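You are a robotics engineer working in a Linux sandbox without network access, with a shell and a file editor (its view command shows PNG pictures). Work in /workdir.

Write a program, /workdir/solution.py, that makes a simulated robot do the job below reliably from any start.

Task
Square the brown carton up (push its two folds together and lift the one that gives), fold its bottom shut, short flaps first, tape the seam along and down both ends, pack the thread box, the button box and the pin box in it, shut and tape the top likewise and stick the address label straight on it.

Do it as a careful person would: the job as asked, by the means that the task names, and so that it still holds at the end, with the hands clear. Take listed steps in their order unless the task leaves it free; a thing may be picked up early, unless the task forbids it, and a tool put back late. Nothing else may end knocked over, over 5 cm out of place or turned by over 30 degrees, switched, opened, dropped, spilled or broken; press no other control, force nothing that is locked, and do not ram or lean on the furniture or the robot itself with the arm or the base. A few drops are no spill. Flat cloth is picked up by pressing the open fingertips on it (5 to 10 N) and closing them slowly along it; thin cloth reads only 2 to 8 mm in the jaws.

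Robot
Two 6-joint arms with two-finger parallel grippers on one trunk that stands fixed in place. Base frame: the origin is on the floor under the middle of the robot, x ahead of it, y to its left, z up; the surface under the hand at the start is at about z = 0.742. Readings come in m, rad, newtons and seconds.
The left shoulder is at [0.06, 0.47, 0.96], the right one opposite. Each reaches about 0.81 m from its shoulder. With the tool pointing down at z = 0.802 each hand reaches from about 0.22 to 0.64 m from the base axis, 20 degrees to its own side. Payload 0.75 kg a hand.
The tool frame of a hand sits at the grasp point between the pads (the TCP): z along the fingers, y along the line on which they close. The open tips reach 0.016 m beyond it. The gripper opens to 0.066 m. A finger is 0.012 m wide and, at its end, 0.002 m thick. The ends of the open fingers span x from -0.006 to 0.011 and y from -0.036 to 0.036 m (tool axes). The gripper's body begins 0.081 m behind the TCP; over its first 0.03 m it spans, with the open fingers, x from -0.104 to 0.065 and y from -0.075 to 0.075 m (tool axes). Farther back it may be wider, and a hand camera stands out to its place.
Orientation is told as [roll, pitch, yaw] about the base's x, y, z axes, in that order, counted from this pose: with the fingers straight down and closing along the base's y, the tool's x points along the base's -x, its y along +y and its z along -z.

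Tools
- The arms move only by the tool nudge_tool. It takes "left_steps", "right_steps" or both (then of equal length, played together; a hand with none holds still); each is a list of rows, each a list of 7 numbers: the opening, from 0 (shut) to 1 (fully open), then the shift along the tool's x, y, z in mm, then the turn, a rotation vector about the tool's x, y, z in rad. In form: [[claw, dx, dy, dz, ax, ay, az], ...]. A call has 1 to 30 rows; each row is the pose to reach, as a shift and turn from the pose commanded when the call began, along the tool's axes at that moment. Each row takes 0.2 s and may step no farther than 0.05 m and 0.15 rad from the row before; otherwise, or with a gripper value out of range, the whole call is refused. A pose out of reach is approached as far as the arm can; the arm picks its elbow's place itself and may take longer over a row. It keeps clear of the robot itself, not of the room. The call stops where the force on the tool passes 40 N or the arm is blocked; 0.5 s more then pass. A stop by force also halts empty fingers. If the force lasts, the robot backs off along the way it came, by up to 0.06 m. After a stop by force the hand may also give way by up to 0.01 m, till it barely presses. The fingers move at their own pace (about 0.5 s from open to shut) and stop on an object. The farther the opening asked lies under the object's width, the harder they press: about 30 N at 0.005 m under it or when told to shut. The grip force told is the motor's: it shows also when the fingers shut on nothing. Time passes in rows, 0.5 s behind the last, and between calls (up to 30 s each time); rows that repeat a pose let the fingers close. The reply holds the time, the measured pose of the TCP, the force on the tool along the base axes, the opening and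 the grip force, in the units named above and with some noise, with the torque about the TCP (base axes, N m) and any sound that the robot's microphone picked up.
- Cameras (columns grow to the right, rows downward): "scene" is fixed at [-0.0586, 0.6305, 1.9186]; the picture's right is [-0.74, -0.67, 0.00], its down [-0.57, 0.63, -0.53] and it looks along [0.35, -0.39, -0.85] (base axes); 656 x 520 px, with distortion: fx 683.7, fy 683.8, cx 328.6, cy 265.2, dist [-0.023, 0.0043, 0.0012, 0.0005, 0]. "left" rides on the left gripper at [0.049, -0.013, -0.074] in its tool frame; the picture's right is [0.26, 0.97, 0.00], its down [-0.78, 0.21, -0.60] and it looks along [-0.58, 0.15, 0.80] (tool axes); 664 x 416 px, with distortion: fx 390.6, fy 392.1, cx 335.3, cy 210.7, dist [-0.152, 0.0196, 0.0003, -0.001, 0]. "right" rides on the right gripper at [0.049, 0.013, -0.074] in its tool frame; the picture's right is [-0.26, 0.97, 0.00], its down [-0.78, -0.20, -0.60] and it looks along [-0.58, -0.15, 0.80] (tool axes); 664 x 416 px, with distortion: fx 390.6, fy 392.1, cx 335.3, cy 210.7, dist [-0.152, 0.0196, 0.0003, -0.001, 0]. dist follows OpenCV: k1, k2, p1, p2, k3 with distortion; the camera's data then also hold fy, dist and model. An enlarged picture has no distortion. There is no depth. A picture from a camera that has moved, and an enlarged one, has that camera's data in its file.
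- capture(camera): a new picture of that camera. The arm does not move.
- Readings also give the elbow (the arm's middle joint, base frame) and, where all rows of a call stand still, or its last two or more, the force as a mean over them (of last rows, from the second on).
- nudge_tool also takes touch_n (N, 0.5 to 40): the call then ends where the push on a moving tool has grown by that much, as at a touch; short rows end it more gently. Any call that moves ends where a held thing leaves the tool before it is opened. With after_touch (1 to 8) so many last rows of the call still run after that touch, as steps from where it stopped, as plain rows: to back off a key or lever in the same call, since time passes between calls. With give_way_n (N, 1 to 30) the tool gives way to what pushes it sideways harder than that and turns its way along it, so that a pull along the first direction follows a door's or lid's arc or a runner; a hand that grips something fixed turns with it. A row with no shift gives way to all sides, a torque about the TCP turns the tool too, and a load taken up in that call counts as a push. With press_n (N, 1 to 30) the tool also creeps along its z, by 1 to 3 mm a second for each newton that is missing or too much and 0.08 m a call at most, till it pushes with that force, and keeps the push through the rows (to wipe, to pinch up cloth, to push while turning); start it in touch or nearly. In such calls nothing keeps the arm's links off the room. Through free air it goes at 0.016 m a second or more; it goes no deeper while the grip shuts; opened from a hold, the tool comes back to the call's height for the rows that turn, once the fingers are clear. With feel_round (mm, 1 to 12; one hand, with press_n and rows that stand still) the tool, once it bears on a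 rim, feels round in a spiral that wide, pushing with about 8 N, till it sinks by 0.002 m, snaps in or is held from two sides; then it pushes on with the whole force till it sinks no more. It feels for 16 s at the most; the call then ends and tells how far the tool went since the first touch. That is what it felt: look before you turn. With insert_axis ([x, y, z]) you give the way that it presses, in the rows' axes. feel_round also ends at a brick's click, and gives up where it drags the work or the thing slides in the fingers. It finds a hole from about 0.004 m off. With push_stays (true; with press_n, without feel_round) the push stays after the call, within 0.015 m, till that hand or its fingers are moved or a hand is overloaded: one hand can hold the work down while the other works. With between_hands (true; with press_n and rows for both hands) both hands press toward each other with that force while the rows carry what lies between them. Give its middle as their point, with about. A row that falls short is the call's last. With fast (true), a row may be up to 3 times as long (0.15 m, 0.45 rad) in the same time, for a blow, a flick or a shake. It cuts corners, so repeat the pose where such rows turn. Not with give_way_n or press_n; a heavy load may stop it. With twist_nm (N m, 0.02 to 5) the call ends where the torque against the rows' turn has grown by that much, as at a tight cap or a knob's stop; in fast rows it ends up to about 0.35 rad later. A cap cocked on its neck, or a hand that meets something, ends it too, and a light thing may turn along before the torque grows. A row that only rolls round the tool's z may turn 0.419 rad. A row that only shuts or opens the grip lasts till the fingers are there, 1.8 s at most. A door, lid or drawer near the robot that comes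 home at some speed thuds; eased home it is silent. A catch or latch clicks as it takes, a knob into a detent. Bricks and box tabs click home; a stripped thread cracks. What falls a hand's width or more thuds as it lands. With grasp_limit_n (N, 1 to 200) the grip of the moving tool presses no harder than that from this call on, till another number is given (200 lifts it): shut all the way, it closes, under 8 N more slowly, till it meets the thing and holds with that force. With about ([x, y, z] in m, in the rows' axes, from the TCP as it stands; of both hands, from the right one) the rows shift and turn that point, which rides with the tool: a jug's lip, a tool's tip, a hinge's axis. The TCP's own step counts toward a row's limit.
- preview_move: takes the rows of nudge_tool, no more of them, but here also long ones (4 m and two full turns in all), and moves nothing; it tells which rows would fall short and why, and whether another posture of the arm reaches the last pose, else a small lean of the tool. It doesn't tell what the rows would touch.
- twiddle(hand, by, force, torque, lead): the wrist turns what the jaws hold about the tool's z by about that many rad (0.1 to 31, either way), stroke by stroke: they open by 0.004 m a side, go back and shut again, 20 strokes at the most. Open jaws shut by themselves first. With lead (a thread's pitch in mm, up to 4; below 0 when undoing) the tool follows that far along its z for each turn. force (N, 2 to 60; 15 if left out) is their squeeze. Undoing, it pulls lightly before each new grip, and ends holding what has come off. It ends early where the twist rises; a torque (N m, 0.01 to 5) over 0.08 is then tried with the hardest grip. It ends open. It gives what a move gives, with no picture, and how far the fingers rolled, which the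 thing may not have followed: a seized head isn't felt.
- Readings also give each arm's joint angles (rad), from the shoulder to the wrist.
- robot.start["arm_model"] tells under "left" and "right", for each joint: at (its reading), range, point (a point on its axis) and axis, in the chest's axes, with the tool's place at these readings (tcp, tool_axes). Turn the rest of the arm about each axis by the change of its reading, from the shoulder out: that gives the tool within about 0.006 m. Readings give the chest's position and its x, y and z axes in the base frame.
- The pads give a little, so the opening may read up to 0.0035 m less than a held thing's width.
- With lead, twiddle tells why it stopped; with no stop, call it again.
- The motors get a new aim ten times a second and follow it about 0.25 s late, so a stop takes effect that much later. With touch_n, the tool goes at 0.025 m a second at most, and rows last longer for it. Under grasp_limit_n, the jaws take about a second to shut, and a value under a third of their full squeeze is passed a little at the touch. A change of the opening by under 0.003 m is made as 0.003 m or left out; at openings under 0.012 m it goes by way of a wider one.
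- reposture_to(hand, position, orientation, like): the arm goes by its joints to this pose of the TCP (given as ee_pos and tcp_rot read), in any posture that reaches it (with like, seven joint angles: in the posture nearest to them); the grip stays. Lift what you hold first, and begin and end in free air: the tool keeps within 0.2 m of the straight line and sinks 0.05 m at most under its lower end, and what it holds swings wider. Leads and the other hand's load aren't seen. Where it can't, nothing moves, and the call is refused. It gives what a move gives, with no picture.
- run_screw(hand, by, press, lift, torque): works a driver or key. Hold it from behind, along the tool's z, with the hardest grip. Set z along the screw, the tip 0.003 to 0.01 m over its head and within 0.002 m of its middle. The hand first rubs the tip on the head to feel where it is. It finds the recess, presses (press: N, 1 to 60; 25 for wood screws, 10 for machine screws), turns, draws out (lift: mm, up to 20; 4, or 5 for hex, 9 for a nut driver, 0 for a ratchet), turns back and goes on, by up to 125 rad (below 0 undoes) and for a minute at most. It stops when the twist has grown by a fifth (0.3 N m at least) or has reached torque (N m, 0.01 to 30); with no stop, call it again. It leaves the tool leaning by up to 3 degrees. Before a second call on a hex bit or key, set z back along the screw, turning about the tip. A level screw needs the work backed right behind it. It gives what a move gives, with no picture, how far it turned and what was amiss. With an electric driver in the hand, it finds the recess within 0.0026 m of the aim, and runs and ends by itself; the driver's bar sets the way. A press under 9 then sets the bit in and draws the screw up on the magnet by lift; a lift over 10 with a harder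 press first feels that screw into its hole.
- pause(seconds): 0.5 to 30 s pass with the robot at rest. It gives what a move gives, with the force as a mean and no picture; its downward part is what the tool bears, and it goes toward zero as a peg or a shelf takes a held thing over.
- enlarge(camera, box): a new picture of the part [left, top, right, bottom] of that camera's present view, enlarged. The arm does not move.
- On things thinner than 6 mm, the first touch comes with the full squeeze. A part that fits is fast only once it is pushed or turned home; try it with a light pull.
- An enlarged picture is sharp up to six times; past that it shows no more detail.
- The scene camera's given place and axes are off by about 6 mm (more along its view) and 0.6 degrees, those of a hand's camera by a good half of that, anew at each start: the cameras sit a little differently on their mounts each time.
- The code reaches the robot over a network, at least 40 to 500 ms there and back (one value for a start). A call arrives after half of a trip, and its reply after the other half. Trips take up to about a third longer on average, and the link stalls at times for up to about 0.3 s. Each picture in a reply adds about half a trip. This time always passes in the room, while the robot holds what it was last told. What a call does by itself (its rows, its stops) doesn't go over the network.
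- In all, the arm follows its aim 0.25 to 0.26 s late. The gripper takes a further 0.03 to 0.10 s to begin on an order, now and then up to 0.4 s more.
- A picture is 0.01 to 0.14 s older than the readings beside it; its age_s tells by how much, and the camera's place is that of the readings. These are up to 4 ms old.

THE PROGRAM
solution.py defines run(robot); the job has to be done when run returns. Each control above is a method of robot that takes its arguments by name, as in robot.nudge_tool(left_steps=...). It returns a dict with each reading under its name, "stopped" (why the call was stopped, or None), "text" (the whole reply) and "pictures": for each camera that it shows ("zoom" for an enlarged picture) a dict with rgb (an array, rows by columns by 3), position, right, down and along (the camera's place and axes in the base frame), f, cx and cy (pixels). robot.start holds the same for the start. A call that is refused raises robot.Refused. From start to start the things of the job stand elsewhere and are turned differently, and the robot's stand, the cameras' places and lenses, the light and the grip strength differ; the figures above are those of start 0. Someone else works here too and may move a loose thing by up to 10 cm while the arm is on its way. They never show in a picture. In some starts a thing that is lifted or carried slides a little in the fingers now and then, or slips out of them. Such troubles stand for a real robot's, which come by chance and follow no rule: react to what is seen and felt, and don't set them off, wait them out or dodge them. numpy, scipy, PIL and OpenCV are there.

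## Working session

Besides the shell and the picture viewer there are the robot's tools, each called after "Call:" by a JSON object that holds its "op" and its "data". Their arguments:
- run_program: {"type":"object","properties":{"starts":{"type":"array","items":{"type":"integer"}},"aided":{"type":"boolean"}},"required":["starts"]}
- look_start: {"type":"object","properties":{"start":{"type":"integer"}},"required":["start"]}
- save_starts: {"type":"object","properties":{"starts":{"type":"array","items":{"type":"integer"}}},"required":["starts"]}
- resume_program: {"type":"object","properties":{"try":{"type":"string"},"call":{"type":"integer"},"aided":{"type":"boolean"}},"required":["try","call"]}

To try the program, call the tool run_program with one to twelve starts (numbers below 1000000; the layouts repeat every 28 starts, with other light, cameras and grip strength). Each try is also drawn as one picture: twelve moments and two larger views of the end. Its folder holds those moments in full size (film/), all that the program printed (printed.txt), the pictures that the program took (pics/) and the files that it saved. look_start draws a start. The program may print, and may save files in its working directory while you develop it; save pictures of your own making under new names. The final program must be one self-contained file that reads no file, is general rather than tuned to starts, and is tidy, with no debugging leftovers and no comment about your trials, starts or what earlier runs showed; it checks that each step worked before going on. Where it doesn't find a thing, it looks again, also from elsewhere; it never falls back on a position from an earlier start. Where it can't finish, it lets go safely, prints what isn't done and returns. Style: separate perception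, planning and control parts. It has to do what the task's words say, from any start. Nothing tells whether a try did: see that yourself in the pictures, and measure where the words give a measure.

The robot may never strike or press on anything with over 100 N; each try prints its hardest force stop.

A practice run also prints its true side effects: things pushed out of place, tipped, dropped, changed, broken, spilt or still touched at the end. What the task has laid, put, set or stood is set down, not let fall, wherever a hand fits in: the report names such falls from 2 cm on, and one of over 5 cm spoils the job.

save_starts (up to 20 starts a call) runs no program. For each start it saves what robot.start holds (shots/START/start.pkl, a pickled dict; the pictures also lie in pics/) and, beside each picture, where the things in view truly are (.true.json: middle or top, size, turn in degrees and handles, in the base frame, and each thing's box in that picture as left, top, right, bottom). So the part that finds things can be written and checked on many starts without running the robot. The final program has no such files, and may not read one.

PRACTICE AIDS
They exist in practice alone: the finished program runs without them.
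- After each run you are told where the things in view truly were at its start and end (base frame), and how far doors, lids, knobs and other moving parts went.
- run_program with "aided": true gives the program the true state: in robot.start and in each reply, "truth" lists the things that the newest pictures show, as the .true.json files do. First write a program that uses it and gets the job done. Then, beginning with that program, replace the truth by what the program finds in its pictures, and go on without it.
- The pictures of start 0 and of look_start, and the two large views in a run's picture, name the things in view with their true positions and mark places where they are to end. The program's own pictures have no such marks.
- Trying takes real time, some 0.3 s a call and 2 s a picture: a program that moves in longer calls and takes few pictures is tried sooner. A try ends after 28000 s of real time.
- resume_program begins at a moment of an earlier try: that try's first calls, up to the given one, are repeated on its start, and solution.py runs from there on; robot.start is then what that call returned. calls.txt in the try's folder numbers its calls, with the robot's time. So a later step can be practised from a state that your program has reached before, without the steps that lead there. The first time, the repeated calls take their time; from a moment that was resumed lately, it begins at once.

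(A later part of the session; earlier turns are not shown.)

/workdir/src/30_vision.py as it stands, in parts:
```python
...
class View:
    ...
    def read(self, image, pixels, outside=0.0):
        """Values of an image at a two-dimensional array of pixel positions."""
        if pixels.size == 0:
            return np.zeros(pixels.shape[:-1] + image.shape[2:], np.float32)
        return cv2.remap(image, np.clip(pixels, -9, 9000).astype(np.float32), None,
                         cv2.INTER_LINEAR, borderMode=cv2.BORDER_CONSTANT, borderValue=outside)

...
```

```bash
cd /workdir && cat > dev/gs.py <<'EOF'
"""per taping pass: gun offset, force needed, prise, marks"""
import sys,re,glob
rows=[]
for run in sys.argv[1:]:
  for d in sorted(glob.glob(f'/workdir/runs/{run}_*')):
    cur=None; top=0
    try: L=open(d+'/log.txt').read().replace('np.float64','').split('\n')
    except: continue
    for l in L:
        if 'CKPT 6' in l: top=1
        m=re.match(r'\[\d+\] gun ([\d.]+) \[([^\]]+)\] \[([^\]]+)\]',l)
        if m: cur=dict(run=d.split('/')[-1].replace('start',''),top=top,off=[int(float(x)) for x in m[2].split()],rot=[int(float(x)) for x in m[3].split()],f=0,rip=None,h=0); continue
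        if not cur: continue
        if 'heard' in l and 'rip' in l: cur['h']=1
        m=re.match(r'\[(\d+)\]\s+roll \(([^,]+), \(?([^,)]+)\)?, (\d+), ([^,]+), ([^)]+)\) at \[([^\]]+)\].* g ([\d.]+)',l)
        if m:
            if float(m[2])==-.119: cur['g0']=float(m[8])
            if m[4]=='26':
                cur['f']=float(m[5]); cur['x']=int(float(m[7].split()[0])); cur['dg']=round(float(m[8])-cur.get('g0',0),1)
                if cur['h'] and cur['rip'] is None: cur['rip']=cur['f']
            cur['h']=0
        if ' tape [' in l: v=[float(x) for x in l.split('[')[2].strip(']\n').split()]; cur['m']=''.join('#' if x>.08 else '.' for x in v); rows.append(cur); cur=None
import collections
B=collections.defaultdict(list)
for r in rows: B[r['off'][2]//4*4].append(f"{r['f']:g}{'t' if r['top'] else ''}{'' if r['m'][:2]=='##' else '!'}/{r['off'][0]}")
for k in sorted(B): print(k,' '.join(B[k]))
for r in rows:
    if '.' in r['m']: print(r)
EOF
python3 dev/gs.py 094 097 100
```

```text
-20 5t/-2
-12 6.5/0
-8 6.5t/4
-4 6.5/-1 6.5/0 8/3 6.5t/5 8/0 5/5
0 8t/1 6.5t/13 8/6
4 9.5/2 5t/3 8t/-2 6.5/3 5/-1 5t/5
8 8/2 9.5/5 8t/2 8/4 8t/3 12.5!/4 8t/5 6.5t/2 12.5!/1 9.5/5 8/3
12 11t/4 8t/2 8/8 11/4 12.5t/5 8/1 6.5t/6 9.5t/0 0t!/3 6.5t/3 8/7
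16 9.5t/4 8/8 11/3 11t/3 12.5!/1 12.5t!/-4 11t/0 11/7 11t/4 8/-3
20 12.5!/2 11/5
{'run': '094_26', 'top': 0, 'off': [4, 6, 11], 'rot': [0, -1, 1], 'f': 12.5, 'rip': None, 'h': 0, 'g0': 21.8, 'x': -95, 'dg': 0.6, 'm': '..########'}
{'run': '097_12', 'top': 0, 'off': [1, 0, 19], 'rot': [0, -3, 0], 'f': 12.5, 'rip': None, 'h': 0, 'g0': 21.6, 'x': -96, 'dg': 1.2, 'm': '..########'}
{'run': '097_13', 'top': 0, 'off': [1, 0, 10], 'rot': [0, -2, 0], 'f': 12.5, 'rip': None, 'h': 0, 'g0': 21.8, 'x': -88, 'dg': 3.0, 'm': '..########'}
{'run': '097_13', 'top': 1, 'off': [-4, 1, 18], 'rot': [0, -3, 0], 'f': 12.5, 'rip': 2.0, 'h': 0, 'g0': 22.1, 'x': -80, 'dg': 3.7, 'm': '..########'}
{'run': '097_7', 'top': 1, 'off': [3, 1, 12], 'rot': [0, -2, 0], 'f': 0, 'rip': None, 'h': 0, 'm': '..........'}
{'run': '100_31', 'top': 0, 'off': [2, 2, 21], 'rot': [0, -4, 0], 'f': 12.5, 'rip': None, 'h': 0, 'g0': 21.8, 'x': -95, 'dg': 0.9, 'm': '..########'}
```

```bash
cd /workdir && cat >> dev/gs.py <<'EOF'
import numpy as np
R=[r for r in rows if r['f']]
A=np.array([[r['off'][0],r['off'][2]+193*np.radians(r['rot'][1]),r['rot'][1],r['f']+2*(r['m'][:2]!='##'),r['off'][2]] for r in R])
print(np.corrcoef(A.T).round(2)); print(A.mean(0).round(1),A.std(0).round(1))
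for a in sorted(A.round().astype(int).tolist(),key=lambda a:a[3]): print(a[:4],end='')
EOF
python3 dev/gs.py 094 097 100 | tail -7
```

```text
[[ 1.    0.06 -0.14 -0.08  0.12]
 [ 0.06  1.   -0.78  0.54  0.91]
 [-0.14 -0.78  1.   -0.63 -0.97]
 [-0.08  0.54 -0.63  1.    0.63]
 [ 0.12  0.91 -0.97  0.63  1.  ]]
[ 2.9  4.5 -1.2  8.8  8.6] [3.  3.1 1.6 2.6 8.2]
```

```bash
cd /workdir && ls && ls src dev && wc -l src/*
```

```text
bak
dev
pics
runs
shots
solution.py
src
start0
view
dev:
D
L
S
T
V
__pycache__
build.py
cal1.py
cal15.pkl
cal2.py
calchk.py
calview.py
dry.py
ed.py
exp_label.py
f.sh
fake.py
fake2.py
fitfr.py
fitk.py
flaptest.py
gs.py
harness.py
hp.py
jumps.py
last.sh
layouts.py
lib.py
mats.pkl
model.py
mont.py
moves.py
mv.py
mz.py
names.py
packopt.py
plan.py
pp.py
q.py
rect.py
refit.py
shots.py
sidehold.py
sol_full.py
steps.py
tab.py
tp.py
vis.py

src:
10_geometry.py
20_arm.py
30_vision.py
35_shapes.py
40_calibration.py
50_planning.py
55_paths.py
56_paths2.py
60_control.py
70_workplace.py
80_survey.py
82_square.py
84_close.py
86_pack.py
90_run.py
   134 src/10_geometry.py
   136 src/20_arm.py
   432 src/30_vision.py
   301 src/35_shapes.py
   104 src/40_calibration.py
   203 src/50_planning.py
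   239 src/55_paths.py
   418 src/56_paths2.py
   296 src/60_control.py
    98 src/70_workplace.py
   129 src/80_survey.py
   239 src/82_square.py
   235 src/84_close.py
   144 src/86_pack.py
   192 src/90_run.py
  3300 total
```

```bash
cd /workdir && cat src/90* && cat src/84*
```

```text
def recover(place):
    for side in SIDES:
        place.withdraw(side)


def persist(place, step, done, look_again, tries=6):
    """Repeats a step until it is seen to be done."""
    reason, troubled = "it did not work", False
    for _ in range(tries):
        try:
            if troubled:
                recover(place)
                look_again(place)
                if done(place):
                    return
            troubled = False
            step(place)
            if done(place):
                return
        except FAILURES as trouble:
            reason, troubled = trouble, True
            print(f"Trying again, as {trouble}.")
    raise Trouble(reason)


def look_for_carton(place):
    """Finds the carton again, flat or opened to any angle, and with its flaps as they are."""
    carton = place.things[CARTON]
    if carton.R[2, 2] > 0.5:
        covered = carton.joints[list(LONG_FLAPS)].min() > 30
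        flaps = LONG_FLAPS if covered else LONG_FLAPS + SHORT_FLAPS
        spot_carton(place, place.carton_before)
        inspect(place, flaps if carton.is_rigid else (0, *flaps), place.carton_before)
    elif carton.corner_angle > 50:
        spot_carton(place)
        inspect(place, loose=(0,))
    else:
        find_lost(place, BOX_SIZES)
        place.things[CARTON] = carton.with_joints(0, max(carton.corner_angle, 8))
        inspect(place, loose=(0,))


def square_carton(place):
    rises = itertools.cycle(TIP_RISES)

    def step(place):
        if place.things[CARTON].corner_angle < 12:
            lay_out(place)
        square_up(place, dict(zip(SIDES, next(rises))))

    persist(place, step, lambda place: place.things[CARTON].corner_angle > 78, look_for_carton, 9)


def stand_carton(place):
    def step(place):
        if place.things[CARTON].corner_angle < 65:
            square_carton(place)
        stand_up(place)

    persist(place, step, lambda place: place.things[CARTON].R[2, 2] > 0.9, look_for_carton)


def bring_to_closing_place(place):
    """Draws the carton to where the hands can shut and tape it, unless they can where it is."""
    carton = place.things[CARTON]
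    if place.closing_spot and apart(carton, place.closing_spot) < 0.008:
        return
    target, leeways = closing_place(place, carton.is_rigid), itertools.count(0.5, 0.4)

    def cost(carton):
        costs = (top_costs if carton.is_rigid else bottom_costs)(carton, place.fixed(without=GUN))
        return standing_cost(carton, place.fixed(boxes=True), place.things["mat"]) + sum(costs)

    def is_there(place):
        carton = place.things[CARTON]
        print("closing place", carton.centre.round(3), round(heading(carton.u)), target.centre.round(3), round(heading(target.u)), round(cost(carton), 2), round(cost(target), 2))
        return apart(carton, target) < 0.012 or cost(carton) < cost(target) + next(leeways)

    if not is_there(place):
        persist(place, lambda place: draw_along(place, target), is_there, look_for_carton)
    place.closing_spot = place.things[CARTON]


def shut_flaps(place):
    for short, pair, angle in ((True, SHORT_FLAPS, 74), (False, LONG_FLAPS, 36)):
        def step(place):
            if place.things[CARTON].joints[UPPER + BACK] < 15:
                bring_to_closing_place(place)
            fold_flaps(place, short)

        persist(place, step, lambda place: place.things[CARTON].joints[list(pair)].min() > angle,
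                look_for_carton)


def tape_up(place):
    hand = place.arms[RIGHT]

    def find_gun(place):
        find_lost(place, [GUN])
        if GUN in place.things:
            locate(place, GUN, gun_views(place))

    def return_gun(place):
        if hand.holding:
            persist(place, put_gun, lambda place: not hand.holding, find_gun)

    def step(place):
        if not hand.holding:
            shove_within_reach(place, taping_costs)
            persist(place, take_gun, lambda place: hand.holding, find_gun, 8)
        if start_strip(place):
            run_strip(place)
            end_strip(place)
            return_gun(place)

    def look_again(place):
        return_gun(place)
        find_gun(place)
        look_for_carton(place)

    persist(place, step, lambda place: not hand.holding and tape_is_on(place), look_again, 5)


def turn_carton_over(place):
    persist(place, turn_over, lambda place: place.things[CARTON].is_rigid, look_for_carton)


def pack_boxes(place):
    for name in PACKING:
        persist(place, lambda place: pack(place, name), lambda place: is_packed(place, name),
                inspect)


def stick_label(place):
    def step(place):
        shove_within_reach(place, labelling_costs)
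        if not place.arms[RIGHT].holding:
            take_label(place)
        if place.arms[RIGHT].holding:
            lay_label(place)

    persist(place, step, lambda place: LABEL in place.things, inspect)
    if not label_is_on(place):
        raise Trouble("the label does not lie straight on the carton")


def tidy_up(place):
    """Swings the gun back if it had to be swung to be reached, and takes the hands away."""
    def lack(place):
        return wrap(place.gun_heading - heading(place.things[GUN].R[:, 0]))

    if place.gun_heading is not None and abs(lack(place)) > 15:
        persist(place, lambda place: swing_gun(place, lack(place)),
                lambda place: abs(lack(place)) < 15, lambda place: locate(place, GUN, scan(place)))
    for side in SIDES:
        place.rest(side, around(place.things[CARTON].top, 0.15))


def give_up(place):
    """Backs off and sets down what the hands hold."""
    recover(place)
    try:
        if place.arms[LEFT].holding:
            set_box_down(place, footprint(place.things[CARTON]))
        if place.arms[RIGHT].holding == GUN:
            put_gun(place)
        if place.arms[RIGHT].holding == LABEL:
            place.travel(RIGHT, next(label_grasps(place.things[FEEDER]))[0]._replace(grip=0.0))
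            place.arms.grip(RIGHT, 1.0)
    except FAILURES as trouble:
        print(f"A hand still holds something, as {trouble}.")


STEPS = ((calibrate, "finding the mat"), (survey, "finding the things"),
         (square_carton, "squaring the carton up"), (stand_carton, "standing it up"),
         (shut_flaps, "shutting its bottom"), (tape_up, "taping its bottom"),
         (turn_carton_over, "turning it over"), (pack_boxes, "packing the boxes"),
         (bring_to_closing_place, "turning it round"), (shut_flaps, "shutting its top"),
         (tape_up, "taping its top"), (stick_label, "sticking the label on"),
         (tidy_up, "tidying up"))


def run(robot):
    place = Workplace(robot)
    for index, (step, _) in enumerate(STEPS):
        try:
            step(place)
        except FAILURES as trouble:
            give_up(place)
            left = ", ".join(name for _, name in STEPS[index:])
            print(f"Stopped, as {trouble}. Not done: {left}.")
            return
def fold_flaps(place, short):
    """Folds a pair of the upper flaps farther than they are to stay, as they spring back."""
    arms, carton = place.arms, place.things[CARTON]
    paths, count, cost = folding_paths(carton, short, place.fixed())
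    print("fold", cost)
    place.take_places({side: path[0] for side, path in paths.items()})
    if carton_has_moved(place):
        return
    arms.settle(*SIDES)
    arms.venture({side: path[1:count] for side, path in paths.items()}, 0.008, 0.03)
    arms.wait(15)
    arms.move({side: path[count:] for side, path in paths.items()}, step=0.02)
    pair = SHORT_FLAPS if short else LONG_FLAPS
    joints = carton.joints.copy()
    joints[list(pair)] = 85 if short else 52
    place.things[CARTON] = carton.at(joints=joints)
    inspect(place, loose=pair)


def note_gun(hand, gun):
    hand.hold(GUN, gun, GUN_BALLS)
    hand.load, hand.load_centre = GUN_MASS, hand.held.p
    hand.tool_point, hand.upright = hand.held.point(ROLLER), hand.held.R[:, 2]


def measure_gun(place, views):
    """Finds how the gun lies in the right hand; tells whether it is fit for taping."""
    hand = place.arms[RIGHT]
    if abs(hand.opening - HANDLE_WIDTH) > 0.006:
        return False
    expected = hand.held.carried(HOME, hand.pose)
    gun, fit = fit_held_gun(expected, hand.pose, views, list(place.things.values()))
    print("gun", round(float(fit), 2), (expected.R.T @ (gun.point(ROLLER) - expected.point(ROLLER)) * 1000).round(), np.degrees(rotvec(expected.R.T @ gun.R)).round())
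    if fit < 0.3:
        return False
    note_gun(hand, gun)
    return norm(rotvec(hand.held.R @ HANGING_GUN.R.T)) < np.radians(14)


def gun_views(place):
    return [place.view(RIGHT), place.close_view(place.things[GUN].point(GUN_GRASP), 0.22)]


def swing_gun(place, angle):
    """Swings the gun about its roll, where it lies."""
    arms, gun = place.arms, place.things[GUN]
    path = easiest(RIGHT, gun_swings(gun, angle), place.fixed(without=GUN))[0]
    place.take_places({RIGHT: path[0]})
    path = last_look(place, GUN, gun_views(place), path)
    if not path:
        return
    arms.move({RIGHT: path[0]})
    arms.settle(RIGHT)
    arms.move({RIGHT: path[1:3]}, step=0.01, hold=1)
    arms.move({RIGHT: path[3:]}, step=0.008)
    place.things[GUN] = swung(gun, angle)
    locate(place, GUN, gun_views(place))


def take_gun(place):
    """Grips the gun by its handle; lifted, it swings down until it bears on the palm."""
    arms, hand, gun = place.arms, place.arms[RIGHT], place.things[GUN]
    angle = plan_gun_swing(gun, place.fixed(without=GUN))
    if angle:
        if place.gun_heading is None:
            place.gun_heading = heading(gun.R[:, 0])
        swing_gun(place, angle)
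        return
    path = easiest(RIGHT, gun_grasps(gun), place.fixed(without=GUN))[0]
    place.take_places({RIGHT: path[0]})
    path = last_look(place, GUN, gun_views(place), path)
    if not path:
        return
    goal, gun = path[1], place.things[GUN]
    arms.move({RIGHT: goal.by(0.025 * Z)})
    arms.settle(RIGHT)
    arms.move({RIGHT: goal}, step=0.01)
    arms.grip(RIGHT, 0.0, hold=6, grasp_limit_n=SWINGING_GRIP)
    if abs(hand.opening - HANDLE_WIDTH) > 0.006:
        raise Trouble("the fingers missed the handle of the gun")
    lift = gun_lift(goal, gun, place.fixed(without=GUN))
    if place.gun_home is None:
        place.gun_lift, place.gun_home = lift, gun
    del place.things[GUN]
    hand.hold(GUN, HANGING_GUN.carried(HOME, hand.pose), GUN_BALLS)
    arms.move({RIGHT: lift[1]}, step=0.008, restarts=2)
    hand.load, hand.load_centre = GUN_MASS, vec(0.05, 0, 0.03)
    arms.move({RIGHT: lift[2:]}, step=0.005, restarts=2)


def put_gun(place):
    """Lays the gun down where it was taken from; it swings back as its roller meets the table."""
    arms, hand = place.arms, place.arms[RIGHT]
    home, down, low, high = place.gun_lift
    place.travel(RIGHT, high)
    hand.tool_point = None
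    arms.move({RIGHT: low}, step=0.01, restarts=2)
    arms.move({RIGHT: down}, step=0.005, restarts=2)
    hand.load = 0.0
    arms.move({RIGHT: home}, step=0.008, restarts=2)
    hand.let_go()
    place.things[GUN], place.gun_home = place.gun_home, None
    arms.grip(RIGHT, 0.6)
    arms.shift(RIGHT, 0.08 * Z)
    locate(place, GUN, gun_views(place))


def bear_down(place, path, force):
    """Brings the left hand down along a path to the top of the carton, and keeps it pressed."""
    arms, goal = place.arms, path[-1]
    arms.settle(LEFT)
    arms.move({LEFT: [goal.by(0.025 * Z), goal.by(push=-5 * Z), goal.by(push=-force * Z)]},
              step=0.01)
    print("bear", (arms[LEFT].pose[0] - goal.p).round(4))
    if abs(arms[LEFT].pose[0][2] - goal.p[2]) > 0.008:
        raise Trouble("the left hand did not come to rest on the shut flaps")


def lift_off(place):
    """Lifts the left hand off the carton, drawing its tips back first as they may have sunk in."""
    aim = place.arms[LEFT].aim
    back, share = unit(-aim.R[:, 2] * vec(1, 1, 0)), norm(aim.push) / 16
    place.arms.move({LEFT: [aim.by(by * back, push=share * (pull * back - down * Z))
                            for by, pull, down in EASING_OFF]}, step=0.002, hold=1)
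    place.arms.shift(LEFT, 0.06 * Z)


def shove_within_reach(place, costs):
    """Presses on the shut carton and slides it, if the next step is too hard where it stands."""
    for _ in range(3):
        carton = place.things[CARTON]
        shift = plan_shove(carton, costs, place.fixed(boxes=True), place.fixed(without=GUN),
                           place.things["mat"])
        print("shove", shift)
        if shift is None:
            return
        hold = easiest(LEFT, seam_holds(carton), place.fixed())[0]
        place.rest(RIGHT, around(carton.top, 0.15))
        place.travel(LEFT, hold[0])
        if not carton_has_moved(place):
            bear_down(place, hold, 10)
            place.arms.move({LEFT: [hold[1].by(shift, push=force * unit(shift) - 10 * Z)
                                    for force in (4, 0)]}, step=0.005)
            lift_off(place)
            place.things[CARTON] = carton.at(carton.p + shift)
            inspect(place)


def roll(place, stages, hold=0):
    """Takes the gun through stages of the taping; gives the sounds that it made."""
    arms, heard = place.arms, len(place.arms.sounds)
    arms.move({RIGHT: taping_path(place.things[CARTON], arms[RIGHT].held, stages)},
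              step=0.006, spin=0.05, hold=hold, restarts=1)
    return arms.sounds[heard:]


def start_strip(place):
    """Rolls tape up the far end and on to the long flaps, which the left hand holds shut."""
    arms, hand, carton = place.arms, place.arms[RIGHT], place.things[CARTON]
    note_gun(hand, hand.held.carried(HOME, hand.pose))
    arms.grip(RIGHT, 0.0, grasp_limit_n=200)
    hold = easiest(LEFT, seam_holds(carton), place.fixed())[0]
    place.take_places({LEFT: hold[0], RIGHT: taping_path(carton, hand.held, TAPE_NEAR)[0]})
    if carton_has_moved(place):
        return False
    bear_down(place, hold, 16)
    place.things[CARTON] = place.things[CARTON].with_joints(UPPER, 90, 90, 90, 90)
    if not measure_gun(place, [place.view(LEFT), place.close_view(hand.point() + 0.07 * Z, 0.2)]):
        raise Trouble("the gun is not in the hand as it should be")
    roll(place, TAPE_NEAR[1:])
    arms.settle(RIGHT, tolerance=0.003)
    roll(place, TAPE_UP, hold=2)
    for stages in (TAPE_OVER, TAPE_IN):
        roll(place, stages)
        arms.settle(RIGHT, tolerance=0.004)
    roll(place, TAPE_ON)
    return True


def run_strip(place):
    lift_off(place)
    hold = easiest(LEFT, side_holds(place.things[CARTON]), place.fixed())[0]
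    place.travel(LEFT, hold[0])
    bear_down(place, hold, 16)
    roll(place, TAPE_ALONG)


def press_on_end(place):
    """Presses the roller on the near end somewhat harder than the tape needs to unwind.

    Pressed there, the gun turns in the fingers and prises them open. Gives the force, and how
    much lower the roller then is than the hand's pose tells.
    """
    hand, carton = place.arms[RIGHT], place.things[CARTON]
    along, above, rise, _, down = TAPE_PRESS[0]
    opening, sunk, heard = hand.opening, 0.004, []
    for force in END_PRESSES:
        unwinding = "rip" in heard
        heard += roll(place, [(along, above + 0.85 * sunk, rise, force, down)])
        beyond = (hand.point() - carton.top) @ carton.u + ROLLER_AT_END
        sunk = 0.004 + 1.1 * max(beyond, 0)
        if force >= 5 and unwinding or force >= 8 and hand.opening - opening > 0.003:
            break
    return force, sunk


def end_strip(place):
    """Rolls the tape down the near end, and tilts the gun until its teeth cut it."""
    roll(place, TAPE_OFF)
    place.arms.settle(RIGHT, tolerance=0.004)
    force, sunk = press_on_end(place)
    along, _, rise, _, down = TAPE_PRESS[0]
    roll(place, [(along, sunk - TAPE_TAIL, rise, force, down)])
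    for rise in (44, 52, 60, 68):
        if "snap" in roll(place, [(along, sunk - TAPE_TAIL, rise, min(force, 7), 0)]):
            break
    roll(place, TAPE_AWAY[:2])
    lift_off(place)
    place.rest(LEFT, around(place.things[CARTON].top, 0.15))
    roll(place, TAPE_AWAY[2:])


def tape_is_on(place):
    """Looks at the seam and both ends of the carton."""
    carton = place.things[CARTON]
    views = [place.look(side, carton.top + 0.09 * out, 0.06, -out - 1.2 * Z, 0.22)
             for side, out in zip(SIDES, (-carton.u, carton.u))]
    for side in SIDES:
        place.rest(side, around(carton.top, 0.15))
    views.insert(0, place.close_view(carton.centre, 0.2))
    if not track(place, views):
        views += inspect(place)
    marks = tape_marks(place.things[CARTON], views)
    print("tape", marks.round(2))
    return not (marks < 0.08).any()
```

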